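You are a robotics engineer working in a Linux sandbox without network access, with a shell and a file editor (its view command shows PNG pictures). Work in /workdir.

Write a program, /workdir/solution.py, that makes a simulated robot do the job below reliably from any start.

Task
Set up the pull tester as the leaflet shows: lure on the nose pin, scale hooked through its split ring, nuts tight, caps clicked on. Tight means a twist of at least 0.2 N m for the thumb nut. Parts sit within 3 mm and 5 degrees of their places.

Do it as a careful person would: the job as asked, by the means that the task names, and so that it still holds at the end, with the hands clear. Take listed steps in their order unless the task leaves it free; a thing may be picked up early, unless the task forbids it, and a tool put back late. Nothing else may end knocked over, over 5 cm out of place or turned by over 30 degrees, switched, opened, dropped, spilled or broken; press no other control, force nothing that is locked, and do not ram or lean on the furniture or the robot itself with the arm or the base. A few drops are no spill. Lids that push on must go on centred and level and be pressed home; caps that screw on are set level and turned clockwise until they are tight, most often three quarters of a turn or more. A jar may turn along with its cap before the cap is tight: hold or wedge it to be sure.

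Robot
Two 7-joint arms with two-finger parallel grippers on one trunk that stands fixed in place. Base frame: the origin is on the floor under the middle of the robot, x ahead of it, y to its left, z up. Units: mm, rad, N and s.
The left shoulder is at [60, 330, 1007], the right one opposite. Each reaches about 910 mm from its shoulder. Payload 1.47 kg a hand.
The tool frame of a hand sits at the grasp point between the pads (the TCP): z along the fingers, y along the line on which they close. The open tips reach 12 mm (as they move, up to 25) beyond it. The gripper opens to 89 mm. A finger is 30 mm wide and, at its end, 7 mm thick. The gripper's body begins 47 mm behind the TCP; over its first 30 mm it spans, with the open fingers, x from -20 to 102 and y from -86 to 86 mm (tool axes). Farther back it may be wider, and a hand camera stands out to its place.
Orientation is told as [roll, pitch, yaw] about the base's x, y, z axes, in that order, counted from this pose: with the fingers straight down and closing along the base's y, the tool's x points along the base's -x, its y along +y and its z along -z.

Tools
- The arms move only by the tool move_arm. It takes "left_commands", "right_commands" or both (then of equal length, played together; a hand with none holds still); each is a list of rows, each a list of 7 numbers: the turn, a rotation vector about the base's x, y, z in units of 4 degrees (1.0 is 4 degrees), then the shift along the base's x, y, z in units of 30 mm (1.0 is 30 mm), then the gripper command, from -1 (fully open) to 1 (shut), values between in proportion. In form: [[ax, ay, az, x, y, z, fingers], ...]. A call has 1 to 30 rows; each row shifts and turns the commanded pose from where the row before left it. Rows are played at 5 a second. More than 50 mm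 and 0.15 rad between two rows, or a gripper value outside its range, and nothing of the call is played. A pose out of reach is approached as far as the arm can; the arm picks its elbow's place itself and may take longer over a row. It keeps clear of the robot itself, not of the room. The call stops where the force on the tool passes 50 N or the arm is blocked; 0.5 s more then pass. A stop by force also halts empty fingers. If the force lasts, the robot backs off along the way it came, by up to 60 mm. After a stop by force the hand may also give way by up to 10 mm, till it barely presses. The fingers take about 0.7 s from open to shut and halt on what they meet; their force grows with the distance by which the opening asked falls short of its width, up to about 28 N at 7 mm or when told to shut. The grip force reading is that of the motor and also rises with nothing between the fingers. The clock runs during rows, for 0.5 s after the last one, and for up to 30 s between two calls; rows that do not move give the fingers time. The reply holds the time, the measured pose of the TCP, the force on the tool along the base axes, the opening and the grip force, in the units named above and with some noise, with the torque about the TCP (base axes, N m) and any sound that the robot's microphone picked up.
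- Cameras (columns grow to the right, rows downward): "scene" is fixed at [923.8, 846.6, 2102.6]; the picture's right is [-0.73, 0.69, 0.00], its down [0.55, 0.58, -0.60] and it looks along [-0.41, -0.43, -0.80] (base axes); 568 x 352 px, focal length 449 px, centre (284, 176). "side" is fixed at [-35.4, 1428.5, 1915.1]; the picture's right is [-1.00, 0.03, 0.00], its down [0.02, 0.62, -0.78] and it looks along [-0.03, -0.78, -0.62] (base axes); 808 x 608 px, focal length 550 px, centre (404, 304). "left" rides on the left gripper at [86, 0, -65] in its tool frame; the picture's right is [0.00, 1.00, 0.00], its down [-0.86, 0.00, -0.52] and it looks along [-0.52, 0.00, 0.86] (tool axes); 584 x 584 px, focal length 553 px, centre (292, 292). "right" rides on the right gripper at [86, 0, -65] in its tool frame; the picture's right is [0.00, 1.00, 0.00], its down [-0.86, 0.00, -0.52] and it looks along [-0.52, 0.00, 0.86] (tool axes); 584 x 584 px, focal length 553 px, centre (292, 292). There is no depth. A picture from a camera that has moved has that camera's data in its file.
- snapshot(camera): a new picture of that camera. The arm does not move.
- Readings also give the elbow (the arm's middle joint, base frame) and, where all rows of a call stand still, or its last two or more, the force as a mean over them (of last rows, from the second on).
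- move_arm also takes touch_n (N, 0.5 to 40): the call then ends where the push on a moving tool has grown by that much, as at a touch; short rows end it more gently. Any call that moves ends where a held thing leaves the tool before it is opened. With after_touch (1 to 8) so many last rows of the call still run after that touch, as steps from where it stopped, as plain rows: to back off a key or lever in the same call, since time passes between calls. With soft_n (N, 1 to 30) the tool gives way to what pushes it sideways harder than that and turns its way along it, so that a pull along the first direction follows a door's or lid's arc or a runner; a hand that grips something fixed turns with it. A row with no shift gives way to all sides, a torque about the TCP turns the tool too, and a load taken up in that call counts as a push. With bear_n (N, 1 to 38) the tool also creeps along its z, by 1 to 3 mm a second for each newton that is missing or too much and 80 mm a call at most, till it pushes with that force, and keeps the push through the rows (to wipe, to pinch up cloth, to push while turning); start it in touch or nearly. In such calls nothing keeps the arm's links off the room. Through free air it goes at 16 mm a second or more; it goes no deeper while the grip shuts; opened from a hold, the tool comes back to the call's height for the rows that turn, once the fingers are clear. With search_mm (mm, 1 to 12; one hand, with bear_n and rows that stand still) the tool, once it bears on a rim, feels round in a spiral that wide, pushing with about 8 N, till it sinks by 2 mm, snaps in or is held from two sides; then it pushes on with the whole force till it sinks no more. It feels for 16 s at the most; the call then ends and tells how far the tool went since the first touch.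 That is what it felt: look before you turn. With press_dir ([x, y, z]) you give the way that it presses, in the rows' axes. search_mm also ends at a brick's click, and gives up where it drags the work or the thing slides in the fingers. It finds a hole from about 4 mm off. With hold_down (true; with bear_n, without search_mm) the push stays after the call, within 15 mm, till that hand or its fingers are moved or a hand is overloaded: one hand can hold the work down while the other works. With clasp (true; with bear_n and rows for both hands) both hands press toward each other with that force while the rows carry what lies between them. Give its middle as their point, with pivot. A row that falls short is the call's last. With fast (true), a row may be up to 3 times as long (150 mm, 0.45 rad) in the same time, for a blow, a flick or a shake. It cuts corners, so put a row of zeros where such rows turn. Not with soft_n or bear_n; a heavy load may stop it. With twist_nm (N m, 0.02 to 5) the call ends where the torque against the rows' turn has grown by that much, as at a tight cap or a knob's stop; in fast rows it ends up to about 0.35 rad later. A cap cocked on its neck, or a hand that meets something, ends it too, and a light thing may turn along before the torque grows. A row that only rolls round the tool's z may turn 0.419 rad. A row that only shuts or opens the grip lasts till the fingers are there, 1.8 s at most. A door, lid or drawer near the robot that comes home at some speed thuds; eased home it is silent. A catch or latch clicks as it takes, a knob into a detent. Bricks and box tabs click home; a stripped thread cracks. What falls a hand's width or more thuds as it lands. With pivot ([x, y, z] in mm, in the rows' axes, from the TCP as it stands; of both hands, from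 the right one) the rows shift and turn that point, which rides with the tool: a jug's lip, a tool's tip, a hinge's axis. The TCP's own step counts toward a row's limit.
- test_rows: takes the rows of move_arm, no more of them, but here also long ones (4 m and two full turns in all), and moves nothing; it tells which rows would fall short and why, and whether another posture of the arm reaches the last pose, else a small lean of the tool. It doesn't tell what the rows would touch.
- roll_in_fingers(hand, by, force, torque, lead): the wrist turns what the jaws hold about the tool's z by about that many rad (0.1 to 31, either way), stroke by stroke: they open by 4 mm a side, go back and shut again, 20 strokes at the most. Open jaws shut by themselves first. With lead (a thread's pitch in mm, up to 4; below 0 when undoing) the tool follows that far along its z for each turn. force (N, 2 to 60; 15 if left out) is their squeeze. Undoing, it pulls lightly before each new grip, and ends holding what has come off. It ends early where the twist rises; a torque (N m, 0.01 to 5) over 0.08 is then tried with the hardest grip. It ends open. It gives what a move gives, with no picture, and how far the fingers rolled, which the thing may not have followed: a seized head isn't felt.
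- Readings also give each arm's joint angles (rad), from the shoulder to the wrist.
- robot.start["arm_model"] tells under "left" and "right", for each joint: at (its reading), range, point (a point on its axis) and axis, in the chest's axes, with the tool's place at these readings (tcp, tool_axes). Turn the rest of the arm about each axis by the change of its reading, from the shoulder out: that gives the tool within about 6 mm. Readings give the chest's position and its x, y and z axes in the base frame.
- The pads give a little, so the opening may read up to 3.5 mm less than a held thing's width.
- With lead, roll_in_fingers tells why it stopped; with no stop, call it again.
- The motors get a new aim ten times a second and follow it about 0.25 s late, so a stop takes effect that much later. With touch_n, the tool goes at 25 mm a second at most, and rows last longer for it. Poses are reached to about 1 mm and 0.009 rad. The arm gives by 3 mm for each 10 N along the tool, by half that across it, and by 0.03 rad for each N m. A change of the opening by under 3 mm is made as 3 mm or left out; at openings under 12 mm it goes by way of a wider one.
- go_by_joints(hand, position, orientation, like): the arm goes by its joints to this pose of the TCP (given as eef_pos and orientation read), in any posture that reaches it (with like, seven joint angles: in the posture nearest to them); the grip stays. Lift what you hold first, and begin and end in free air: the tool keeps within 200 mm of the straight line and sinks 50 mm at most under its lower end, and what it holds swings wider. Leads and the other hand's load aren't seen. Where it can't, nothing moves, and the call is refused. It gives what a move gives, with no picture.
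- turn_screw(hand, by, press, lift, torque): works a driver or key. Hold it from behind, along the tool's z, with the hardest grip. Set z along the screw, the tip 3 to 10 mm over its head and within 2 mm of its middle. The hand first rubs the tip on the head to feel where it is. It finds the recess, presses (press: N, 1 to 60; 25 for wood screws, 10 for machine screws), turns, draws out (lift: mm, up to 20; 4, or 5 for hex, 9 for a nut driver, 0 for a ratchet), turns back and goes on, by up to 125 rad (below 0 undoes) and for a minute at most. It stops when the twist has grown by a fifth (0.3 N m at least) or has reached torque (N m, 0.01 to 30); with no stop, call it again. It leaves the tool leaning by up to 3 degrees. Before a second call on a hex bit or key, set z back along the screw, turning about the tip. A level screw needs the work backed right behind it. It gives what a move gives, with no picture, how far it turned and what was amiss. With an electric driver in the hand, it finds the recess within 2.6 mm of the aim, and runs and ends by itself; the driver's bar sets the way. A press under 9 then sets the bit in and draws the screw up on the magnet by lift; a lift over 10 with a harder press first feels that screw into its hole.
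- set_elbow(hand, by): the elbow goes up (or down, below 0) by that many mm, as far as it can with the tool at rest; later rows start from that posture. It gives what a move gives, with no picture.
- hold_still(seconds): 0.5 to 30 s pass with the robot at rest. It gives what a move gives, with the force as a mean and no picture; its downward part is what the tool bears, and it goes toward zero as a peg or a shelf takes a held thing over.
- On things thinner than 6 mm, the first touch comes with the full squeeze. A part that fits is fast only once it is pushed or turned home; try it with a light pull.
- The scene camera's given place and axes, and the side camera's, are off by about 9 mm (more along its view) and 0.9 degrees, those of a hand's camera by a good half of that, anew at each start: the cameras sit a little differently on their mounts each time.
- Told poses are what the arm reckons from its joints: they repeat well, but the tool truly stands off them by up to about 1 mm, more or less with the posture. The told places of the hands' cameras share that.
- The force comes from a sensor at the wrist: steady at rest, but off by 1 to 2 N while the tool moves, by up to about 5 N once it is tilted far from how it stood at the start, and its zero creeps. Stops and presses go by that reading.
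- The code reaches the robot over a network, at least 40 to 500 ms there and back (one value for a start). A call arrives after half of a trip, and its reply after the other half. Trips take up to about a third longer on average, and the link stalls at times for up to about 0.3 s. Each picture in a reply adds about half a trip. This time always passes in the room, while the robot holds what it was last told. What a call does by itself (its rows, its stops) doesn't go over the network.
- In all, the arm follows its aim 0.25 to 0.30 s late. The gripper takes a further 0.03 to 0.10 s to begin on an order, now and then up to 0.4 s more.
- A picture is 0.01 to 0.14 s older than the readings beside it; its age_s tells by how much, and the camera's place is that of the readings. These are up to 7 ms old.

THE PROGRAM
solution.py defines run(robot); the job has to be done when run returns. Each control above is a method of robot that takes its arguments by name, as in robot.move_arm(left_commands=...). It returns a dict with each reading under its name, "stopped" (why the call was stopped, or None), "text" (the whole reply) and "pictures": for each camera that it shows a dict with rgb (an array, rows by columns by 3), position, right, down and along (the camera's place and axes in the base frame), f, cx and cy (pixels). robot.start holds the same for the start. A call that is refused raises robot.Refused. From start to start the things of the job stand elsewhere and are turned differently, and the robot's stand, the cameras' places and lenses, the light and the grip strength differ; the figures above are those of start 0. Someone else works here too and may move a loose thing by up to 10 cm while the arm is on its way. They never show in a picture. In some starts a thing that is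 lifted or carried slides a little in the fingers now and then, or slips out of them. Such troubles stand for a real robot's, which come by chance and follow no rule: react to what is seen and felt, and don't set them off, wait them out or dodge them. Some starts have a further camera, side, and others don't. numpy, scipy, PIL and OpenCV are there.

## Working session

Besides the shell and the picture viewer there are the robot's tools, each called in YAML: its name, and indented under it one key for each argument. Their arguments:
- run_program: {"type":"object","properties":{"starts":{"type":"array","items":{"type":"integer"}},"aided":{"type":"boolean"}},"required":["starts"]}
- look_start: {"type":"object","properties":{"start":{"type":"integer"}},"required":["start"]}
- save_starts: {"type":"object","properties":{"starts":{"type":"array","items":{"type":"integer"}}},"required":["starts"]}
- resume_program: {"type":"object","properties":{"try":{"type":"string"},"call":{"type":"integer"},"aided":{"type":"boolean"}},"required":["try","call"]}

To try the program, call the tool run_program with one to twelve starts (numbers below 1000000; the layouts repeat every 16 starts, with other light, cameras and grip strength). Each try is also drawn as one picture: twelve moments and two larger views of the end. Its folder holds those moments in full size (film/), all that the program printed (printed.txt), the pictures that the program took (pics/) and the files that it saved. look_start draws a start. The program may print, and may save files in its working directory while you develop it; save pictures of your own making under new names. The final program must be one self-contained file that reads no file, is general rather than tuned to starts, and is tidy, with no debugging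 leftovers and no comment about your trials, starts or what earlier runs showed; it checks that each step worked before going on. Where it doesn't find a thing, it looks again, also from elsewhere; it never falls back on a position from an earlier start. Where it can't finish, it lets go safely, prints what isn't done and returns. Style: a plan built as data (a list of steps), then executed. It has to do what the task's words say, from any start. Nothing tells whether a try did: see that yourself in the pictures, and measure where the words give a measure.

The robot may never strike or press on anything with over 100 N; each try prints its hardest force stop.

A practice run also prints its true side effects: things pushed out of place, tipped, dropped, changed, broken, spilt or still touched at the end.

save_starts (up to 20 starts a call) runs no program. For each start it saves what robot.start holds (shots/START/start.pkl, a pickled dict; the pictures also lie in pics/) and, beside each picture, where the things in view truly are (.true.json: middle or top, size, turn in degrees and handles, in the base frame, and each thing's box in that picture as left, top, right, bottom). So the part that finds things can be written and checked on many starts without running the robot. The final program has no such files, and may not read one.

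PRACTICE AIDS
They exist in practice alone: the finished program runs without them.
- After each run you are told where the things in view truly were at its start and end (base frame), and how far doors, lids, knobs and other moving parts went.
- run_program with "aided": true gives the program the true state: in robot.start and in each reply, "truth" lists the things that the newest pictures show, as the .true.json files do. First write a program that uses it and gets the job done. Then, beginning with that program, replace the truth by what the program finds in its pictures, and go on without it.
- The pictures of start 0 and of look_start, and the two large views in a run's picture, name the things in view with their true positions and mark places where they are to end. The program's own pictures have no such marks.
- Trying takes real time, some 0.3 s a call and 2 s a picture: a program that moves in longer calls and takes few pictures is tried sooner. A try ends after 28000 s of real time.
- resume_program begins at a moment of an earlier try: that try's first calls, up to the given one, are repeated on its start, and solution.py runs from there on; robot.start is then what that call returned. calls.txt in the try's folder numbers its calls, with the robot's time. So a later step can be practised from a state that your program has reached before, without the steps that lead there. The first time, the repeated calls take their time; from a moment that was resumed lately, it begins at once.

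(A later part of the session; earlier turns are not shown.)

```bash
cd /workdir; cat src/a_geom.py src/b_parts.py src/b2_hand.py
```

```text
import collections
import functools
import itertools
import math
import operator

import cv2
import numpy as np
from scipy.spatial import ConvexHull
from scipy.spatial.transform import Rotation

# ---------------------------------------------------------------------------
# Poses: 4 x 4 matrices, mm and rad
# ---------------------------------------------------------------------------

EX, EY, EZ = np.eye(3)
PI = math.pi


def dot(a, b):
    return np.einsum('...i,...i', a, b)


def norm(v):
    return np.sqrt(dot(v, v))


def unit(v):
    return v / np.maximum(norm(v), 1e-12)[..., None]


def rot(vector):
    vector = np.array(vector, float)
    return Rotation.from_rotvec(vector.reshape(-1, 3)).as_matrix().reshape(vector.shape + (3,))


def rotvec(R):
    return Rotation.from_matrix(R).as_rotvec()


def pose(p=(0, 0, 0), R=np.eye(3)):
    p, R = np.asarray(p, float), np.asarray(R, float)
    T = np.zeros(np.broadcast_shapes(p.shape[:-1], R.shape[:-2]) + (4, 4))
    T[..., :3, :3], T[..., :3, 3], T[..., 3, 3] = R, p, 1
    return T


def inv(T):
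    Rt = np.swapaxes(T[..., :3, :3], -1, -2)
    return pose(-(Rt @ T[..., :3, 3:])[..., 0], Rt)


def apply(T, points):
    points = np.asarray(points, float)
    if points.ndim == 1:
        return T[..., :3, :3] @ points + T[..., :3, 3]
    return points @ np.swapaxes(T[..., :3, :3], -1, -2) + T[..., None, :3, 3]


def shifted(T, d):
    return pose(d) @ T


def turned(T, vector, about):
    """T turned by a rotation vector about a point, both in the base frame."""
    R = rot(vector)
    return pose(about - (R @ np.asarray(about, float)[..., None])[..., 0], R) @ T


def stepped(T, step):
    """T moved by six numbers in its own axes: a shift, then a rotation vector."""
    step = np.asarray(step, float)
    return T @ pose(step[..., :3], rot(step[..., 3:]))


def offset(A, B):
    """The six numbers with which stepped() takes A to B."""
    D = inv(A) @ B
    return np.concatenate([D[..., :3, 3], rotvec(D[..., :3, :3])], -1)


def swing(a, b):
    """The shortest rotation vector that takes direction a to direction b."""
    axis = np.cross(a, b)
    if norm(axis) < 1e-9:
        axis = np.cross(a, EX if abs(a[0]) < 0.9 else EY)
    return unit(axis) * math.acos(np.clip(unit(a) @ unit(b), -1, 1))


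def thinned(points, cell):
    """One of the points for each cube of that size."""
    return points[np.unique(np.floor(points / cell), axis=0, return_index=True)[1]]


def wrap(angle):
    return (angle + PI) % (2 * PI) - PI


# ---------------------------------------------------------------------------
# Shapes: convex solids, with the edges and the surface that a camera sees
# ---------------------------------------------------------------------------

class Shape:
    """A rigid body, built up by box(), lathe(), wire() and hole()."""

    def __init__(self, step=2.0):
        self.step = step
        self.solids = []      # corners, planes
        self.creases = []     # point, tangent, both faces' normals, weight
        self.rounds = []      # centre, two half axes, axis, taper, weight
        self.patches = []     # (point, normal, area), colour
        self.holes = []

    def spread(self, length, least=1, step=None):
        n = max(least, int(length / (step or self.step) + 0.61))
        return (np.arange(n) + 0.5) / n

    def solid(self, corners):
        planes = ConvexHull(corners).equations
        planes = planes[np.unique(planes.round(3) + 0.0, axis=0, return_index=True)[1]]
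        self.solids.append((np.array(corners, float), planes))

    def box(self, xs, ys, zs, colour, weight=1.0, bevel=0.0):
        low, high = np.sort(np.array([xs, ys, zs], float), axis=1).T
        size, mid, axes = high - low, (high + low) / 2, np.eye(3)
        self.solid(list(itertools.product(*zip(low, high))))
        for i in range(3):
            j, k = (i + 1) % 3, (i + 2) % 3
            for a, b in itertools.product((-1, 1), repeat=2):
                line = mid + axes[j] * a * (size[j] / 2 - bevel) + axes[k] * b * (size[k] / 2 - bevel)
                for t in self.spread(size[i] - 2 - 2 * bevel) - 0.5:
                    p = line + axes[i] * t * (size[i] - 2 - 2 * bevel)
                    if bevel:
                        self.rounds.append([*p, *axes[j] * bevel, *axes[k] * bevel, *axes[i], 0, weight])
                    else:
                        self.creases.append([*p, *axes[i], *axes[j] * a, *axes[k] * b, weight])
            us, vs = (self.spread(size[m], 1, 2 * self.step) - 0.5 for m in (j, k))
            for a, u, v in itertools.product((-1, 1), us, vs):
                p = mid + size * (axes[i] * a / 2 + axes[j] * u + axes[k] * v)
                self.patches.append(([*p, *axes[i] * a, size[j] * size[k] / len(us) / len(vs)], colour))
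        return self

    def lathe(self, centre, profile, colour, axes=np.eye(3), weight=1.0, rims=(0, -1)):
        """A convex body of revolution; profile lists (height, radius) upward along axes[2]."""
        profile, centre = np.array(profile, float), np.array(centre, float)
        u, v, w = np.array(axes, float)
        sides = np.arange(12) * PI / 6
        self.solid([centre + w * h + r * (u * math.cos(a) + v * math.sin(a))
                    for h, r in profile for a in sides])
        closed = np.vstack([[profile[0, 0], 0], profile, [profile[-1, 0], 0]])
        slopes = np.diff(closed, axis=0)

        def normal(i, a):
            return unit(slopes[i, 0] * (u / (u @ u) * math.cos(a) + v / (v @ v) * math.sin(a))
                        - slopes[i, 1] * w)

        for i, (dh, dr) in enumerate(slopes):
            length = math.hypot(dh, dr)
            if dh > 0:
                for h, r in closed[i] + self.spread(length)[:, None] * slopes[i]:
                    self.rounds.append([*centre + w * h, *u * r, *v * r, *w, dr / dh / r, weight])
            ts = self.spread(length, 1, 1.5 * self.step)
            for h, r in closed[i] + ts[:, None] * slopes[i]:
                turns = 2 * PI * self.spread(2 * PI * r, 4, 2 * self.step)
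                for a in turns:
                    p = centre + w * h + r * (u * math.cos(a) + v * math.sin(a))
                    area = length / len(ts) * PI * r * (norm(u) + norm(v)) / len(turns)
                    self.patches.append(([*p, *normal(i, a), area], colour))
        for i in np.array(rims, int) % len(profile):
            h, r = profile[i]
            for a in 2 * PI * self.spread(2 * PI * r, 10):
                p = centre + w * h + r * (u * math.cos(a) + v * math.sin(a))
                self.creases.append([*p, *unit(v * math.cos(a) - u * math.sin(a)),
                                     *normal(i, a), *normal(i + 1, a), weight])
        return self

    def tent(self, depth, width, height, colour):
        """A folded sheet standing along y; only the foot of its -x face is drawn in detail."""
        self.solid([(x, y, z) for y in (-width, width) for x, z in ((-depth, 0), (0, height), (depth, 0))])
        up = unit([depth, 0, height])
        out, foot, slope = np.cross(up, EY), -depth * EX, math.hypot(depth, height)
        for y in (2 * self.spread(2 * width) - 1) * width:
            self.creases.append([*foot + y * EY + 2 * up, *EY, *out, *out, 1])
        for s in self.spread(slope) * slope:
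            self.creases += [[*foot + y * EY + s * up, *up, *out, *out, 1] for y in (-width, width)]
            for y in (2 * self.spread(2 * width) - 1) * width:
                self.patches.append(([*foot + y * EY + s * up, *out, self.step ** 2], colour))
        return self

    def paint(self, where, colour):
        self.patches = [(patch, colour if where(patch) else old) for patch, old in self.patches]

    def wire(self, points, radius, weight=1.0):
        points = np.array(points, float)
            R = rot(swing(EZ, b - a)).T
            for t in self.spread(norm(b - a)):
                self.rounds.append([*a + t * (b - a), *R[0] * radius, *R[1] * radius, *R[2], 0, weight])
        return self

    def ring(self, centre, radius, thickness, weight=1.0):
        turns = np.linspace(0, 2 * PI, 25)
        return self.wire([np.add(centre, radius * np.array([math.cos(a), math.sin(a), 0]))
                          for a in turns], thickness / 2, weight)

    def hole(self, centre, radius, up=1, weight=1.5):
        self.holes.append((np.array(centre, float), radius))
        for a in 2 * PI * self.spread(2 * PI * radius, 14):
            out = np.array([math.cos(a), math.sin(a), 0])
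            self.creases.append([*centre + radius * out, *np.cross(EZ, out), *EZ * up, *EZ * up, weight])
        return self

    def depth(self, points):
        """Each point's distance from each solid, below zero inside it."""
        return np.maximum.reduceat(points @ self.planes[:, :3].T + self.planes[:, 3], self.firsts, axis=-1)

    def done(self):
        """Drops what lies buried between the solids, and packs the rest into arrays."""
        self.planes = np.vstack([planes for _, planes in self.solids])
        self.firsts = np.cumsum([0] + [len(planes) for _, planes in self.solids[:-1]])

        def buried(points):
            return self.depth(points).min(-1) < 0

        creases = np.array(self.creases).reshape(-1, 13)
        p, one, two = creases[:, :3], creases[:, 6:9] * 0.1, creases[:, 9:12] * 0.1
        a, b, outside = buried(p + one - two), buried(p - one + two), buried(p + one + two)
        creases[outside, 12] *= 0.1
        self.creases = creases[(norm(one - two) == 0) | ~((a & b) | ((a | b) & ~outside))]
        self.rounds = np.array(self.rounds).reshape(-1, 14)
        self.to_round = np.linalg.inv(self.rounds[:, 3:12].reshape(-1, 3, 3))
        patches = np.array([patch for patch, _ in self.patches])
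        colours = np.array([colour for _, colour in self.patches], object)
        for centre, radius in self.holes:
            colours[norm(patches[:, :3] - centre) < radius * 0.8] = 'any'
        free = ~buried(patches[:, :3] + 0.6 * patches[:, 3:6])
        self.patches, self.colours = patches[free], colours[free]
        self.points = np.vstack([corners for corners, _ in self.solids] + [self.rounds[:, :3]])
        self.hull = self.points[ConvexHull(self.points).vertices]
        self.radius = norm(self.hull).max()
        self.cloud = np.vstack([self.points, self.creases[:, :3], self.patches[:, :3]])
        self.skin = np.vstack([thinned(self.hull, 5), thinned(self.cloud, 14)])
        return self

    def hides(self, eye, points):
        """Which points the shape hides from the eye, all in its own frame."""
        height = points @ self.planes[:, :3].T + self.planes[:, 3] + 0.15
        rate = unit(eye - points) @ self.planes[:, :3].T
        cross = -height / np.where(np.abs(rate) < 1e-9, 1e-9, rate)
        enter = np.maximum.reduceat(np.where(rate < -1e-9, cross, 0.5), self.firsts, axis=1)
        leave = np.minimum.reduceat(np.where(rate < -1e-9, 1e9, cross), self.firsts, axis=1)
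        return ((leave > np.maximum(enter, 0.5)) & (enter < norm(eye - points)[:, None])).any(1)

    def edges(self, eye):
        """Points, tangents and weights of the edges that may show; eye in the shape's frame."""
        c, r = self.creases, self.rounds
        rays = unit(eye - c[:, :3])
        facing = np.stack([(c[:, 6:9] * rays).sum(1), (c[:, 9:12] * rays).sum(1)])
        shown = facing.max(0) > 0.08
        points, tangents, weights = [c[:, :3]], [c[:, 3:6]], [c[:, 12] * shown]
        local = np.einsum('ni,nij->nj', eye - r[:, :3], self.to_round)
        cosine = (1 + r[:, 12] * local[:, 2]) / np.hypot(local[:, 0], local[:, 1])
        for side in (-1, 1):
            a = np.arctan2(local[:, 1], local[:, 0]) + side * np.arccos(np.clip(cosine, -1, 1))
            out = r[:, 3:6] * np.cos(a)[:, None] + r[:, 6:9] * np.sin(a)[:, None]
            points.append(r[:, :3] + out)
            tangents.append(unit(r[:, 9:12] + r[:, 12:13] * out))
            weights.append(r[:, 13] * (np.abs(cosine) < 0.97))
        return np.vstack(points), np.vstack(tangents), np.concatenate(weights)


# ---------------------------------------------------------------------------
# The things of the job. Each part is drawn the way round it sits on the bed.
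# ---------------------------------------------------------------------------

SIDES = (-1, 1)
BOARD_THICKNESS, BED_THICKNESS = 10.0, 14.0
BED_ON_BOARD = (60, 23, BED_THICKNESS)
STUD_X, STUD_Y, STUD_TOP = 32, 107, 50
SOCKET_X, SOCKET_YS = -36, (59, -15)
PIVOT = (30, -130, 0)
PEG_X = -30


def board_shape():
    s = Shape(4).box((-120, 120), (-350, 350), (-BOARD_THICKNESS, 0), 'grey', 0.15)
    for y in (-225.2, -295.2):
        s.box((65.5, 104.5), (y - 5.8, y + 5.8), (0, 11), 'wood', 0.15)
    for i in SIDES:
        s.box((-75 + 3.3 * i, -75 + 10.5 * i), (-150, -100), (0, 11.5), 'wood', 0.15)
    return s.done()


def bed_shape():
    s = Shape().box((-50, 50), (-180, 180), (-BED_THICKNESS, 0), 'blue', 0.2, bevel=1.5)
    for i in SIDES:
        s.lathe((STUD_X * i, STUD_Y, 0), [(0, 2.7), (28, 2.7)], 'steel', rims=())
        s.lathe((STUD_X * i, STUD_Y, 0), [(28, 2.9), (STUD_TOP - 1, 2.9), (STUD_TOP, 2.1)], 'steel', rims=(-1,))
        for y in SOCKET_YS:
            s.box((SOCKET_X - 12, SOCKET_X + 12), (y + 9.3 * i, y + 12 * i), (0, 12.6), 'steel')
            s.box((SOCKET_X + 9.3 * i, SOCKET_X + 12 * i), (y - 9.3, y + 9.3), (0, 12.6), 'steel')
    for y in (-10, -94):
        s.box((-20.1, 20.1), (y - 7, y + 7), (0, 18.2), 'white')
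        for i in SIDES:
            s.box((16 * i, 20.1 * i), (y - 7, y + 7), (18.2, 24.5), 'white')
    s.lathe((0, 162.5, 0), [(0, 4.7), (16, 4.7)], 'steel').lathe((0, 162.5, 0), [(16, 1.2), (28.5, 1.2)], 'steel')
    s.lathe(PIVOT, [(0, 3.85), (21.3, 3.85)], 'steel').lathe((-37.7, -116.2, 0), [(0, 2.4), (10, 2.4)], 'steel')
    return s.done()


def leaflet_shape():
    return Shape(7).tent(96.5, 210, 265, 'paper').done()


def cradle_shape():
    s = Shape().box((-44, 44), (-28, 28), (0, 12), 'white')
    for i in SIDES:
        s.hole((STUD_X * i, 0, 12), 3.3).hole((STUD_X * i, 0, 0), 3.3, up=-1)
        for j in SIDES:
            s.box((16 * i, 19 * i), (16 * j, 28 * j), (12, 17), 'white')
    return s.done()


def lure_shape():
    profile = [(-47, 2.6), (-38, 5.0), (-26, 7.6), (-12, 10.8), (2, 12.8), (16, 13.8), (26, 13.4), (36, 11.9),
               (44, 9.9), (50, 6.2), (53, 2.8), (54.5, 0.5)]
    s = Shape().lathe((0, 0, 0), profile, 'belly', axes=[0.66 * EZ, EX, EY], rims=())
    s.paint(lambda p: p[0] > -1, 'back')
    return s.ring((0, 58.5, 0), 4.15, 1.05).ring((0, -56.25, 0), 5.8, 1.2).done()


def bridge_shape():
    s = Shape().box((-43, 43), (-10.9, 10.9), (18.3, 26.2), 'orange')
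    for i in SIDES:
        s.box((21.2 * i, 43 * i), (-10.9, 10.9), (0, 18.3), 'orange')
        s.hole((STUD_X * i, 0, 26.2), 3.4).hole((STUD_X * i, 0, 0), 3.4, up=-1)
    return s.done()


def nut_shape():
    s = Shape(1.5).lathe((0, 0, 0), [(0, 8), (3.8, 8)], 'brass', weight=0.5)
    s.lathe((0, 0, 0), [(3.8, 11.9), (4.8, 12.85), (13, 12.85), (14, 11.9)], 'brass')
    return s.hole((0, 0, 14), 3.4).hole((0, 0, 0), 3.4, up=-1).done()


def lever_shape():
    s = Shape().box((-84.8, 12), (-9.85, 9.85), (0, 11.8), 'steel')
    s.box((-124.7, -84.8), (-10.8, 10.8), (0, 15.3), 'red', bevel=2.5)
    s.lathe((PEG_X, 0, 0), [(11.8, 7.45), (24, 7.45)], 'steel').lathe((PEG_X, 0, 0), [(24, 3.35), (42, 3.35)], 'steel')
    return s.hole((0, 0, 11.8), 4.47).done()


def cap_shape(colour, bore):
    s = Shape(1.5).lathe((0, 0, 0), [(0, 9.5), (13.7, 9.5), (15.3, 6), (16, 1)], colour, rims=(0, 1))
    return s.hole((0, 0, 0), bore, up=-1, weight=3).done()


def scale_shape():
    s = Shape().box((-14, 14), (-62, 62), (0, 16), 'brass')
    s.paint(lambda p: p[2] > 15.9, 'dial')
    s.ring((0, -80, 8), 8.45, 2.5).wire([(0, -62, 8), (0, -70.5, 8)], 1.25)
    return s.wire([(0, 62, 8.3), (0, 94, 8.3), (0, 97.4, 5), (0, 97.8, -4.4), (0, 97, -8.7)], 1, 1.5).done()


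def post_shape():
    s = Shape(1.5).box((-7.9, 7.9), (-1.7, 7.9), (0, 60), 'black').box((-2.55, 2.55), (-7.9, -1.7), (0, 14), 'black')
    for i in SIDES:
        s.box((2.55 * i, 7.9 * i), (-7.9, -1.7), (0, 60), 'black')
    return s.done()


def guard_shape():
    return Shape().box((-1.85, 1.85), (-34.4, 34.4), (0, 62), 'amber').done()


class Kind:
    """What is known of a sort of part.

    rests: the directions that may point up where it lies;  spins: in how many turns about its z it is the same;
    twins: the turns about `middle` after which it looks nearly the same;
    holds: closing axis, width, and middle and half size of the faces that the pads may take;
    rolls: (rest, lean) for a part that is let go leaning, and then tips the rest of the way."""

    def __init__(self, name, shape, middle, rests=(), holds=(), spins=1, twins=(), rolls=()):
        self.name, self.shape, self.middle = name, shape, np.array(middle, float)
        self.rests = [rot(swing(np.array(up, float), EZ)) for up in rests]
        self.spins = pose(R=rot(np.outer(np.arange(spins) * 2 * PI / spins, EZ)))
        self.twins = [turned(np.eye(4), turn, self.middle) for turn in twins]
        self.holds, self.rolls, self.round = holds, rolls, spins > 2
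        if self.round:
            heights, turns = np.linspace(-0.98, 0.98, 60), 2.4 * np.arange(60)
            shakes = np.arccos(heights)[:, None] * np.column_stack([np.cos(turns), np.sin(turns), 0 * turns])
        else:
            shakes = [angle * axis for axis in np.eye(3) for angle in (-0.35, -0.15, 0.15, 0.35)]
            shakes += list(np.outer(np.arange(1, 12) * PI / 6, np.eye(3)[np.ptp(shape.hull, axis=0).argmax()]))
        self.shakes = [turned(np.eye(4), turn, self.middle) for turn in shakes]
        ups = np.array(rests or [EZ], float)
        self.ups = np.vstack([ups @ spin[:3, :3] for spin in self.spins])

    def leaning(self, poses):
        """The angle by which the part is off lying flat."""
        return np.arccos(np.clip((poses[..., 2, :3] @ self.ups.T).max(-1), -1, 1))

    def levelled(self, T):
        up = self.ups[(self.ups @ T[2, :3]).argmax()]
        if self.round and up[2] == 0:
            up = unit(T[2, :3] * (1, 1, 0))
        return turned(T, swing(T[:3, :3] @ up, EZ), apply(T, self.middle))


FLIPS = (PI * EX, PI * EY, PI * EZ)
ANY_WAY = (EZ, EX, -EZ)
TO_UPRIGHT = [(0, rot(i * PI / 4 * EZ) @ (0.45 * EX)) for i in range(8)]
QUARTERS = [rotvec(rot(i * PI / 2 * EZ) @ rot(j * PI * EX)) for j in range(2) for i in range(4)][1:]

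BOARD = Kind('board', board_shape(), (0, 0, 0))
BED = Kind('bed', bed_shape(), (0, 0, 0))
LEAFLET = Kind('leaflet', leaflet_shape(), (-96, 0, 0))
CRADLE = Kind('cradle', cradle_shape(), (0, 0, 6), (EZ, -EZ, EX), [(EY, 56, (0, 0, 6), (15, 0, 6))],
              spins=2, twins=FLIPS[:1])
LURE = Kind('lure', lure_shape(), (0, 12, 0), (EZ, -EZ), [(EX, 27.6, (0, 13, 0), (0, 10, 3))], twins=FLIPS[1:2])
BRIDGE = Kind('bridge', bridge_shape(), (0, 0, 14), (EZ, EY, EX, -EZ),
              [(EY, 21.8, (0, 0, 22.2), (20, 0, 4))]
              + [(EY, 21.8, (32 * i, 0, 16), (11, 0, 10)) for i in SIDES]
              + [(EZ, 26.2, (32 * i, 0, 13.1), (11, 11, 0)) for i in SIDES], spins=2, twins=FLIPS[:1])
NUT = Kind('thumb nut', nut_shape(), (0, 0, 8.9), ANY_WAY, [(EY, 25.5, (0, 0, 8.9), (1.5, 0, 4.5))],
           spins=24, twins=FLIPS[:1], rolls=TO_UPRIGHT)
LEVER = Kind('lever', lever_shape(), (-45, 0, 7), (EZ, EY, -EY),
             [(EY, 19.7, (x, 0, 6), (15, 0, 6)) for x in (-5, -22, -45)] + [(EY, 21.6, (-103, 0, 8), (15, 0, 5))]
             + [(EZ, 11.8, (-61, 0, 5.9), (15, 10, 0))], rolls=[(0, 0.7 * i * EX) for i in SIDES])
PIVOT_CAP, PEG_CAP = (Kind(name, shape, (0, 0, 7.5), ANY_WAY, [(EY, 19, (0, 0, 7), (1, 0, 6.5))],
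                           spins=24, twins=FLIPS[:1], rolls=TO_UPRIGHT + [(1, 0.4 * i * EY) for i in SIDES])
                      for name, shape in (('pivot cap', cap_shape('black', 4.25)), ('peg cap', cap_shape('yellow', 3.9))))
SCALE = Kind('scale', scale_shape(), (0, 0, 8), (EZ, EX, -EX, -EZ),
             [(EX, 28, (0, y, 8), (0, 15, 8)) for y in (-40, -12, 0, 12, 40)]
             + [(EZ, 16, (x, y, 8), (7, 15, 0)) for x in (-7, 7) for y in (-25, 0, 25)],
             twins=FLIPS, rolls=[(0, 0.7 * i * EY) for i in SIDES])
POST = Kind('post', post_shape(), (0, 0, 30), (EZ, EX, -EX, EY, -EY, -EZ),
            [(EX, 15.8, (0, 0, z), (0, 8, 10)) for z in (14, 34, 50)]
            + [(EY, 15.8, (0, 0, z), (8, 0, 10)) for z in (14, 34, 50)], twins=QUARTERS)
GUARD = Kind('guard', guard_shape(), (0, 0, 31), (EZ, EX),
             [(EX, 3.7, (0, 0, 50), (0, 15, 12)), (EY, 68.8, (0, 0, 54), (1.8, 0, 8))], spins=2)


class Thing:
    """A body in the room. `home` is its pose on the bed once it has been fitted there."""

    def __init__(self, kind, T):
        self.kind, self.shape, self.T = kind, kind.shape, T
        self.home, self.views, self.threaded = None, [], False

    @property
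    def middle(self):
        return apply(self.T, self.kind.middle)


# ---------------------------------------------------------------------------
# The hand and the arm's geometry
# ---------------------------------------------------------------------------

WIDEST = 89.0


def fingertip(opening):
    """How far the fingers end beyond the TCP; they swing on links 55 mm long."""
    return np.sqrt(55 ** 2 - (opening / 2 - 9) ** 2) - 30


def finger_boxes(closed, opened):
    """The room that the +y finger takes between two openings, as x, y and z ranges in the tool's frame."""
    near, far = closed / 2, opened / 2
    tip = max(fingertip(closed), fingertip(opened))
    return np.array([[(-15, 15), (near, far + 6.3), (tip - 47, tip)],
                     [(-9, 9), (near + 6, far + 12.3), (tip - 50, tip - 11.5)],
                     [(-14, 14), (near + 2, far + 18), (-55, tip - 43)],
                     [(-8, 8), (near + 15, far + 30), (-80, tip - 52)],
                     [(-8, 8), (near + 30, far + 51), (-90, tip - 62)]])


@functools.cache
def finger_shape(opening):
    s = Shape(20)
    for xs, ys, zs in finger_boxes(opening - 0.8, opening + 1.5)[:4]:
        for i in SIDES:
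            s.box(xs * 1.05, ys * i, zs + 0.8, 'black')
    return s.done()


BODY_BOXES = np.array([[(-22, 32), (-53, 53), (-100, -47)], [(-37, 37), (-53, 53), (-165, -100)],
                       [(-56, -28), (-19, 19), (-124, -84)], [(72, 112), (-17, 17), (-105, -64)],
                       [(30, 80), (-6, 6), (-135, -90)], [(-55, 55), (-55, 55), (-300, -165)]])


def hand_boxes(closed, opened):
    """The four boxes of the fingers' ends, then those of the rest of the hand."""
    return np.array([box * [[1], [i], [1]] for box in finger_boxes(closed, opened) for i in SIDES] + list(BODY_BOXES))


def box_points(boxes, step):
    s = Shape(step)
    for box in boxes:
        s.box(*box, 'black')
    return s.done().cloud


@functools.cache
def hand_points(closed, opened):
    """Points on the fingers' ends, and points on the rest of the hand."""
    boxes = hand_boxes(closed, opened)
    return box_points(boxes[:4], 4), np.vstack([box_points(boxes[4:-1], 13), box_points(boxes[-1:], 25)])


@functools.cache
def hand_outline(closed=WIDEST, opened=WIDEST):
    """The corners of the hand."""
    return np.array([corner for box in hand_boxes(closed, opened) for corner in itertools.product(*box)])
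```

```bash
cd /workdir; cat src/e_arm.py src/f_plan.py
```

```text
# ---------------------------------------------------------------------------
# The arms
# ---------------------------------------------------------------------------

class Setback(Exception):
    """Something did not go as it should; the step is taken up again from a new look."""


class Impasse(Exception):
    """The job can't go on."""


DOWN = np.diag([-1.0, 1.0, -1.0])
SHOULDER = (60, 330, 0)
LINKS = np.array([(0, 0, 0), (0, 0, 293), (52.5, 0, 0), (-77.5, 0, 342.5), (0, 0, 0), (-76, 0, 97), (0, 0, 149.8)])
REACH = 642.0               # of the wrist from the shoulder
STEEPEST = 1.1              # lean of the tool
CARRY_HEIGHT = 115.0        # over the table, for the lowest point of a hand and its load
QUICK, STEADY, SLOW = 40.0, 5.0, 1.5      # mm in a row


class Arm:
    def __init__(self, robot, name, readings):
        self.robot, self.name, self.readings = robot, name, readings
        self.side = 1 if name == 'left' else -1
        self.shoulder = readings['chest position'] + np.multiply(SHOULDER, (1, self.side, 1))
        self.lens, self.biases = Lens(), []
        self.opening, self.parked, self.clicked = WIDEST, False, False
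        self.held = self.grip = None        # the thing in the fingers, and its pose in the tool's frame

    # -- geometry, for postures with the elbow straight up

    def joints(self, T):
        """The joint angles for these poses of the tool, and the wrist's distance from the shoulder."""
        upper, fore = LINKS[1] + LINKS[2], LINKS[3]
        a, b, z = norm(upper), norm(fore), T[..., :3, 2]
        flange = T[..., :3, 3] - (LINKS[5] + LINKS[6])[2] * z - self.shoulder
        along = unit(flange)
        for _ in range(8):
            aside = unit(dot(along, z)[..., None] * z - along)
            wrist = flange - LINKS[5, 0] * aside
            span = np.clip(norm(wrist), 100, a + b - 0.01)
            heading, slope = np.arctan2(wrist[..., 1], wrist[..., 0]), np.arccos(unit(wrist)[..., 2])
            lift = slope - np.arccos((a * a + span ** 2 - b * b) / (2 * a * span)) - math.atan2(upper[0], upper[2])
            drop = slope + np.arccos((b * b + span ** 2 - a * a) / (2 * b * span)) - math.atan2(fore[0], fore[2])
            along = np.stack([np.sin(drop) * np.cos(heading), np.sin(drop) * np.sin(heading), np.cos(drop)], -1)
        elbow, bend, x = np.stack([-np.sin(heading), np.cos(heading), 0 * heading], -1), np.cross(z, aside), T[..., :3, 0]
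        twist = np.arctan2(dot(np.cross(elbow, bend), along), dot(elbow, bend))
        roll = np.arctan2(dot(np.cross(x, aside), z), -dot(aside, x))
        return np.stack([-self.side * heading, lift, 0 * lift, drop - lift, -self.side * twist,
                         np.arccos(np.clip(dot(along, z), -1, 1)), -self.side * roll], -1), norm(wrist)

    def tool(self, joints):
        T = pose(self.shoulder)
        for i, link in enumerate(LINKS):
            T = T @ pose(R=rot(joints[..., i, None] * (EY if i % 2 else -self.side * EZ))) @ pose(link)
        return T @ pose(R=rot(PI * EZ))

    def strain(self, T):
        """A cost for each pose of the tool: it grows near the arm's limits and is infinite beyond them."""
        q, span = self.joints(T)
        left = np.min([(REACH - span) / 30, (span - 260) / 60, (2.85 - np.abs(q[..., 6])) / 0.4,
                       (q[..., 5] - 0.25) / 0.25, (2.6 - q[..., 5]) / 0.3, (1.9 - np.abs(q[..., 4])) / 0.5], axis=0)
        return np.where(left > 0, np.maximum(1 - left, 0), np.inf)

    def raised(self, T, rise):
        """That pose so much higher, and drawn in toward the shoulder as far as the reach needs it."""
        T = shifted(T, rise * EZ)
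        for _ in range(40):
            if self.joints(T)[1] > REACH:
                T = shifted(T, 3 * unit((self.shoulder - T[:3, 3]) * (1, 1, 0)))
        return T

    def outline(self):
        """Points on the hand and on its load, in the tool's frame."""
        load = [apply(self.grip, self.held.shape.skin)] if self.held else []
        return np.vstack([hand_outline(18, round(self.read('gripper_width') / 10 + 0.4) * 10)] + load)

    def above(self, T, table):
        return self.raised(T, max(0.0, table + CARRY_HEIGHT - apply(T, self.outline())[:, 2].min()))

    # -- readings

    def read(self, what):
        return np.array(self.readings[f'{self.name}_{what}'], float)

    @property
    def T(self):
        return pose(self.read('eef_pos') + self.lens.shift,
                    Rotation.from_euler('xyz', self.read('orientation')).as_matrix() @ DOWN)

    def look(self):
        picture = self.robot.snapshot(camera=self.name)['pictures'][self.name]
        self.biases.append(picture['position'] + self.lens.shift - apply(self.T, CAMERA[:3, 3]))
        return View(picture, self.lens, np.median(self.biases, axis=0), float(self.read('gripper_width')))

    # -- moves

    def call(self, control, **arguments):
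        """Runs a control, and tells whether it was stopped."""
        self.parked = False
        self.readings.update(control(**arguments))
        self.clicked |= 'click' in self.readings['text'].lower()
        if self.held:
            self.held.T = self.T @ self.grip
            if self.read('gripper_width') < min(hold[1] for hold in self.held.kind.holds) * 0.5:
                thing, self.held = self.held, None
                raise Setback(f'the {thing.kind.name} slipped out of the fingers')
        return bool(self.readings['stopped'])

    def play(self, poses, **options):
        """Plays one row for each pose, and tells whether they were stopped."""
        grip = 1 - 2 * self.opening / WIDEST
        rows = [np.round([*rotvec(B[:3, :3] @ A[:3, :3].T) / math.radians(4), *(B - A)[:3, 3] / 30, grip], 5).tolist()
                for A, B in itertools.pairwise([self.T, *poses])]
        return any(self.call(self.robot.move_arm, **{f'{self.name}_commands': rows[i:i + 30]}, **options)
                   for i in range(0, len(rows), 30))

    def stay(self, rows=1, **options):
        return self.play([self.T] * rows, **options)

    def follow(self, legs, **options):
        """Goes in straight lines through (pose, mm in a row) pairs, and tells whether it was stopped."""
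        poses, at = [], self.T
        for T, pace in legs:
            turn, shift = rotvec(T[:3, :3] @ at[:3, :3].T), T[:3, 3] - at[:3, 3]
            count = math.ceil(max(norm(shift) / pace, norm(turn) / min(0.14, pace / 50), 0.1))
            poses += [pose(at[:3, 3] + share * shift, rot(share * turn) @ at[:3, :3])
                      for share in np.arange(1, count + 1) / count]
            at = T
        return self.play(poses, **options)

    def move(self, *legs, **options):
        if self.follow(legs, **options):
            raise Setback('the hand met something on its way')

    def fingers(self, opening):
        self.opening = min(opening, WIDEST)
        self.stay()

    def clearance(self, route, ground):
        """By how much the hand and its load clear the room when the joints turn evenly from pose to pose."""
        ends = np.vstack([self.read('joint angles'), self.joints(np.array(route))[0]])
        path = np.linspace(ends[:-1], ends[1:], 16).reshape(-1, 7)
        points = apply(self.tool(path), self.outline())
        return min(ground.gap(points, 20).min(), points[..., 2].min() - ground.table - 75)

    def travel(self, T, ground):
        """Goes there through free air: straight, or else by way of higher poses."""
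        def back(T):
            return self.raised(shifted(T, -120 * EX * (T[0, 3] > 500)), 130)

        routes = [[T], [self.raised(self.T, 50), T], [self.raised(T, 50), T], [back(T), T], [back(self.T), T],
                  [self.raised(self.T, 70), self.raised(T, 70), T], [back(self.T), back(T), T]]
        routes = [route for route in routes if len(route) == 1 or np.isfinite(self.strain(np.array(route[:-1]))).all()]
        for stop in max(routes, key=lambda route: min(self.clearance(route, ground), 15) - 2 * len(route)):
            self.swing_to(stop)
        self.stay()

    def swing_to(self, T):
        """Turns the joints evenly till the tool has this pose."""
        joints, angles = self.joints(T)[0], Rotation.from_matrix(T[:3, :3] @ DOWN).as_euler('xyz')
        try:
            stopped = self.call(self.robot.go_by_joints, hand=self.name, position=(T[:3, 3] - self.lens.shift).tolist(),
                                orientation=angles.tolist(), like=joints.tolist())
        except self.robot.Refused:
            count = 2 + int(np.abs(joints - self.read('joint angles')).max() / 0.1)
            way = self.tool(np.linspace(self.read('joint angles'), joints, count))[1:-1]
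            stopped = self.follow([(stop, QUICK) for stop in (*way, T)])
        if stopped:
            raise Setback('the arm was stopped on its way')

    def park(self, ground):
        if not self.parked:
            self.travel(pose(self.shoulder + (330, 60 * self.side, 80), rot(PI * EZ) @ DOWN), ground)
            self.parked = True


# ---------------------------------------------------------------------------
# Choosing views, grasps and places to set a part down between two grasps
# ---------------------------------------------------------------------------

SLACK = 4.5     # between an open finger and the part
FOCUSES = [(580, 0), (470, 0), (520, 200), (520, -200)]     # about which parts are set down on their way
TIGHT = 0.21    # N m
PITCH = 1.0     # of the studs' thread


def facing(eyes, target, ups):
    """The poses of the tool for which the camera looks from each eye at the target."""
    along = unit(target - eyes)
    right = unit(np.cross(along, ups))
    return pose(eyes, np.stack([right, np.cross(along, right), along], -1)) @ inv(CAMERA)


def choose_view(arms, target, distance, ground, in_the_way, taken, rolled):
    """An arm and a pose from which it sees the target, well apart from the views already taken.

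    `rolled` is the weight of having the camera turned differently about its own axis too."""
    far, slant, heading, roll = (a.ravel() for a in np.meshgrid(
        (1, 1.2, 1.5, 2), (0.2, 0.45, 0.7), np.arange(12) * PI / 6, np.arange(8) * PI / 4))
    rays = np.column_stack([np.sin(slant) * np.cos(heading), np.sin(slant) * np.sin(heading), np.cos(slant)])
    tools = facing(target + distance * far[:, None] * rays, target, rot(roll[:, None] * EZ) @ EX)
    points = apply(tools, hand_outline())
    free = (tools[:, 2, 2] < -math.cos(STEEPEST)) & (ground.gap(points, 20) > 20)
    free &= points[..., 2].min(1) > ground.table + 95
    sight = target + rays[:, None] * np.arange(15, 200, 6)[:, None]
    costs = 3 * far + 2 * np.abs(slant - 0.47) + 3 * (in_the_way.gap(sight) < 0) + np.where(free, 0, np.inf)
    for view in taken:
        costs += 4 * np.maximum(1 - np.arccos(np.clip(rays @ unit(view.eye - target), -1, 1)) / 0.9, 0)
        costs += rolled * np.maximum(tools[:, :3, 1] @ view.tool[:3, 1], 0)
    costs = np.array([costs + arm.strain(tools) + 1.5 * arm.parked
                      + 0.6 * np.abs(arm.joints(tools)[0] - arm.read('joint angles')).max(1) for arm in arms])
    which, best = np.unravel_index(costs.argmin(), costs.shape)
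    if np.isinf(costs[which, best]):
        raise Setback('no hand can look there')
    return arms[which], tools[best]


@functools.cache
class Grasps:
    """The ways to grip a kind of part: the tool's pose in the part's frame, the width, where the pads bear, a cost."""

    def __init__(self, kind):
        found = [grasp for hold in kind.holds for grasp in self.around(kind, *hold)]
        self.T, self.width, self.spot, self.cost = map(np.array, zip(*found))

    @staticmethod
    def around(kind, axis, width, centre, half):
        face = np.unique(np.array(list(itertools.product(np.linspace(-1, 1, 7), repeat=3))) * half, axis=0)
        boxes = np.sort(hand_boxes(width + 1, width + 2 * SLACK), axis=-1)
        cloud = thinned(kind.shape.cloud, 5) - centre
        asides = (-10, -5, 0, 5, 10) if kind.round else (-10, 0, 10)
        for y, angle in itertools.product((axis, -axis), np.arange(36) * PI / 18):
            z = rot(angle * axis) @ np.roll(axis, 1)
            R = np.stack([np.cross(y, z), y, z], 1)
            spots, body = face @ R, cloud @ R
            for depth in (3.2, 5, 7.5, 11, 16, 24):
                tip = spots[:, 2].min() + depth
                origins = np.outer(asides, EX) + (tip - fingertip(width)) * EZ
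                near = body[(np.abs(body[:, 1]) > width / 2) | (body[:, 2] < origins[0, 2] - 45), None]
                for origin in origins if tip < spots[:, 2].max() + 8 else ():
                    inset = np.minimum(15 - np.abs(spots[:, 0] - origin[0]), tip - spots[:, 2])
                    if inset.max() > 3 and not ((near - origin > boxes[..., 0]) & (near - origin < boxes[..., 1])).all(-1).any():
                        touched = face[inset > 0] + centre
                        spot = touched.mean(0)
                        cost = 6 / inset.max() + 4 / (2 + norm(touched.std(0))) + norm(spot - kind.middle) / 60
                        yield pose(centre + R @ origin, R), width, spot, cost


def approach(T):
    """The way along which the open fingers leave a part: as near to straight up as their planes allow."""
    return unit(EZ - T[2, 1] * T[:3, 1])


def rate_tools(arms, tools, widths, ground, rise):
    """A cost for each arm and each pose of the tool; infinite where it can't get there, or rise from there."""
    costs = np.where(tools[:, 2, 2] < -math.cos(STEEPEST), 3 * (1 + tools[:, 2, 2]), np.inf)
    for width in np.unique(widths):
        ends, body = hand_points(width, width + 2 * SLACK)
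        checks = ((hand_outline(width, width + 2 * SLACK), 0, 1.2, 1.2), (ends, 2, 1.2, 3), (body, 8, 4, 10))
        for points, grow, least, ample in checks:
            left = np.flatnonzero(np.isfinite(costs) & (widths == width))
            for some in np.array_split(left, 1 + len(left) * len(points) // 50000):
                gap = ground.gap(apply(tools[some], points), grow)
                costs[some] += np.where(gap > least, np.maximum(1 - gap / ample, 0), np.inf)
    left, costs = np.isfinite(costs), np.tile(costs, (len(arms), 1))
    costs[:, left] += [np.maximum(arm.strain(tools[left]), arm.strain(shifted(tools[left], rise * EZ))) for arm in arms]
    return costs


class Station:
    """A pose of a part, and what it costs each arm to have each grasp on it there.

    With `askew`, the pads may also meet the part at so slight an angle that it rolls into line as they shut."""

    def __init__(self, arms, kind, T, ground, rise=25, askew=(0,)):
        grasps = Grasps(kind)
        spins, angles = np.repeat(kind.spins, len(askew), axis=0), np.tile(askew, len(kind.spins))
        tools = np.array([T @ spin @ turned(grasps.T, angle * grasps.T[:, :3, 0], grasps.spot) if angle
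                          else T @ spin @ grasps.T for spin, angle in zip(spins, angles)])
        costs = rate_tools(arms, tools.reshape(-1, 4, 4), np.tile(grasps.width, len(tools)), ground, rise)
        costs = costs.reshape(len(arms), len(tools), -1) + 20 * np.abs(angles)[:, None]
        costs += 2 * np.abs(tools[..., 2, 1]) * kind.round
        best = costs.argmin(1)
        self.costs, self.poses = costs.min(1), T @ spins[best]
        self.tools = np.float32(tools[best, np.arange(len(grasps.T))])


def free_places(kind, R, room, ground, focus):
    """Poses with this tilt on flat, empty spots near the focus."""
    grid = Grid((570, 0), (130, 300), 10.0)
    spots = grid.points(0).reshape(-1, 3)
    for yaw in np.arange(0, 2 * PI, 2 * PI if kind.round and abs(R[2, 2]) > 0.9 else PI / 6):
        poses = pose(spots - rot(yaw * EZ) @ R @ kind.middle, rot(yaw * EZ) @ R)
        space = ground.space(room)[ground.index(apply(poses, kind.shape.skin))].min(1)
        merit = np.minimum(space, 40) - np.abs(spots[:, 1] - focus[1]) / 8 - np.maximum(spots[:, 0] - focus[0], 0) / 4
        merit[space < 10] = -np.inf
        if np.isfinite(merit.max()):
            yield ground.drop(kind.shape.hull, poses[merit.argmax()], 0)


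def stopovers(arms, kind, room, ground, focus):
    """(station where the part is let go, station where it then lies, cost) for each way to set it down."""
    for i, rest in enumerate(kind.rests):
        size = np.ptp(kind.shape.hull @ rest.T, axis=0)
        for T in free_places(kind, rest, room, ground, focus):
            lying = Station(arms, kind, T, ground)
            yield lying, lying, 3 + 0.5 * size[2] / size[:2].min()
            for lean in (lean for index, lean in kind.rolls if index == i):
                leaning = ground.drop(kind.shape.hull, turned(T, T[:3, :3] @ lean, apply(T, kind.middle)), 0)
                yield Station(arms, kind, leaning, ground), lying, 5


Carry = collections.namedtuple('Carry', 'arm grasp width start tool end last')


def plan_carry(arms, thing, goal, room, last_costs, doubts):
    """The next carry on the cheapest way to the goal, which is a Station; stopovers change the grasp or the arm."""
    kind, grasps, ground = thing.kind, Grasps(thing.kind), Ground(room.table, room.without(thing))
    start = Station(arms, kind, thing.T, ground)
    if start.costs.min() > 2:
        start = Station(arms, kind, thing.T, ground, askew=(0, -0.12, 0.12))
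    grip, ways, onward = grasps.cost + doubts, [], [goal.costs + last_costs]
    totals, least = start.costs + grip + np.array(onward), (start.costs + grip).min() + (onward[0] + grip).min()
    for count, focus in enumerate(FOCUSES):
        if totals.min() > least + (25 if count else 4):
            ways += stopovers(arms, kind, room, ground, focus)
            for _ in range(4):
                best = np.min(onward, axis=0) + grip
                onward = onward[:1] + [put.costs + cost + (get.costs + best).min() for put, get, cost in ways]
            totals = start.costs + grip + np.array(onward)
    stations = [goal] + [put for put, _, _ in ways]
    if np.isinf(totals.min()):
        raise Setback(f'no grasp takes the {kind.name} to its place')
    where, arm, i = np.unravel_index(totals.argmin(), totals.shape)
    return Carry(arms[arm], grasps.T[i], grasps.width[i], start.poses[arm, i], start.tools[arm, i].astype(float),
                 stations[where].poses[arm, i], where == 0)


def choose_push(arms, point, ground):
    """An arm and a pose of its tool for which the ends of the shut fingers bear on this point from above."""
    lean, heading = (a.reshape(-1, 1) for a in np.meshgrid(np.arange(-4, 5) * 0.15, np.arange(24) * PI / 12))
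    R = rot(heading * EZ) @ rot(lean * EY) @ DOWN
    corners = np.column_stack([-15 * np.sign(R[:, 2, 0].round(3)), 0 * lean, fingertip(0) + 0 * lean])
    tools = pose(point - (R @ corners[..., None])[..., 0], R)
    costs = rate_tools(arms, tools, np.zeros(len(tools)), ground, 25) + 0.5 * (lean[:, 0] != 0)
    which, best = np.unravel_index(costs.argmin(), costs.shape)
    if np.isinf(costs[which, best]):
        raise Setback('no hand can press there')
    return arms[which], tools[best]


class Twister:
    """The arm and the grasp that turn the nut at this place in the least time, stroke by stroke."""

    def __init__(self, arms, place, ground):
        grasps, count = Grasps(NUT), len(NUT.spins)
        tools = ((place @ NUT.spins)[:, None] @ grasps.T).reshape(-1, 4, 4)
        costs = rate_tools(arms, tools, np.tile(grasps.width, count), ground, 35).reshape(len(arms), count, -1)
        paces = 0.095 / np.sqrt(np.maximum(norm(grasps.T[:, :2, 2]), 0.1))
        spans = np.arange(2, 20)
        totals = np.array([np.max([np.roll(costs, i, axis=1) for i in range(span + 1)], axis=0)
                           + grasps.cost + 12 / span + 0.5 / paces for span in spans])
        if np.isinf(totals.min()):
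            raise Setback('no hand can turn the nut')
        span, arm, first, i = np.unravel_index(totals.argmin(), totals.shape)
        self.arm, self.grasp, self.width, self.pace = arms[arm], grasps.T[i], grasps.width[i], paces[i]
        self.start, self.span = place @ NUT.spins[first], spans[span] * 2 * PI / count

    def tool(self, angle):
        """The tool's pose so far into a stroke."""
        return self.start @ pose(-angle / (2 * PI) * PITCH * EZ, rot(-angle * EZ)) @ self.grasp

    def angle(self):
        D = inv(self.start) @ self.arm.T @ inv(self.grasp)
        return self.span / 2 + wrap(-math.atan2(D[1, 0], D[0, 0]) - self.span / 2)

    def turn(self, to, **options):
        angles = np.linspace(self.angle(), to, 2 + int(abs(to - self.angle()) / self.pace))[1:]
        return self.arm.play([self.tool(angle) for angle in angles], fast=bool(self.pace > 0.14), **options)

    def back(self):
        self.arm.fingers(self.width + 2 * SLACK)
        if self.turn(0):
            raise Setback('the hand met something at the nut')

    def grip(self):
        self.arm.fingers(0)
        if abs(self.arm.read('gripper_width') - self.width) > 3:
            raise Setback('the fingers did not close on the nut')

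    def stroke(self, most):
        """Turns the nut till the twist has grown by `most`. Tells by what angle, and whether it was so."""
        self.grip()
        resisted, angle = self.turn(self.span, twist_nm=most), self.angle()
        self.back()
        return angle, resisted

    def twist(self):
        lever = (self.arm.T[:3, 3] - self.start[:3, 3]) / 1000
        return (self.arm.read('ft_torque') + np.cross(lever, self.arm.read('contact_force')))[2]

    def test(self):
        """The twist that the nut bears as the fingers go slowly over one of its flats."""
        idle, loaded = [], []
        for _ in range(3):
            self.arm.stay()
            idle.append(self.twist())
        self.grip()
        for angle in np.linspace(0.08, min(self.span, 0.7), 9):
            self.turn(angle)
            loaded.append(self.twist())
            if loaded[-1] > np.mean(idle) + 2 * TIGHT:
                break
        self.back()
        return np.mean(sorted(loaded)[-2:]) - np.mean(idle)
```

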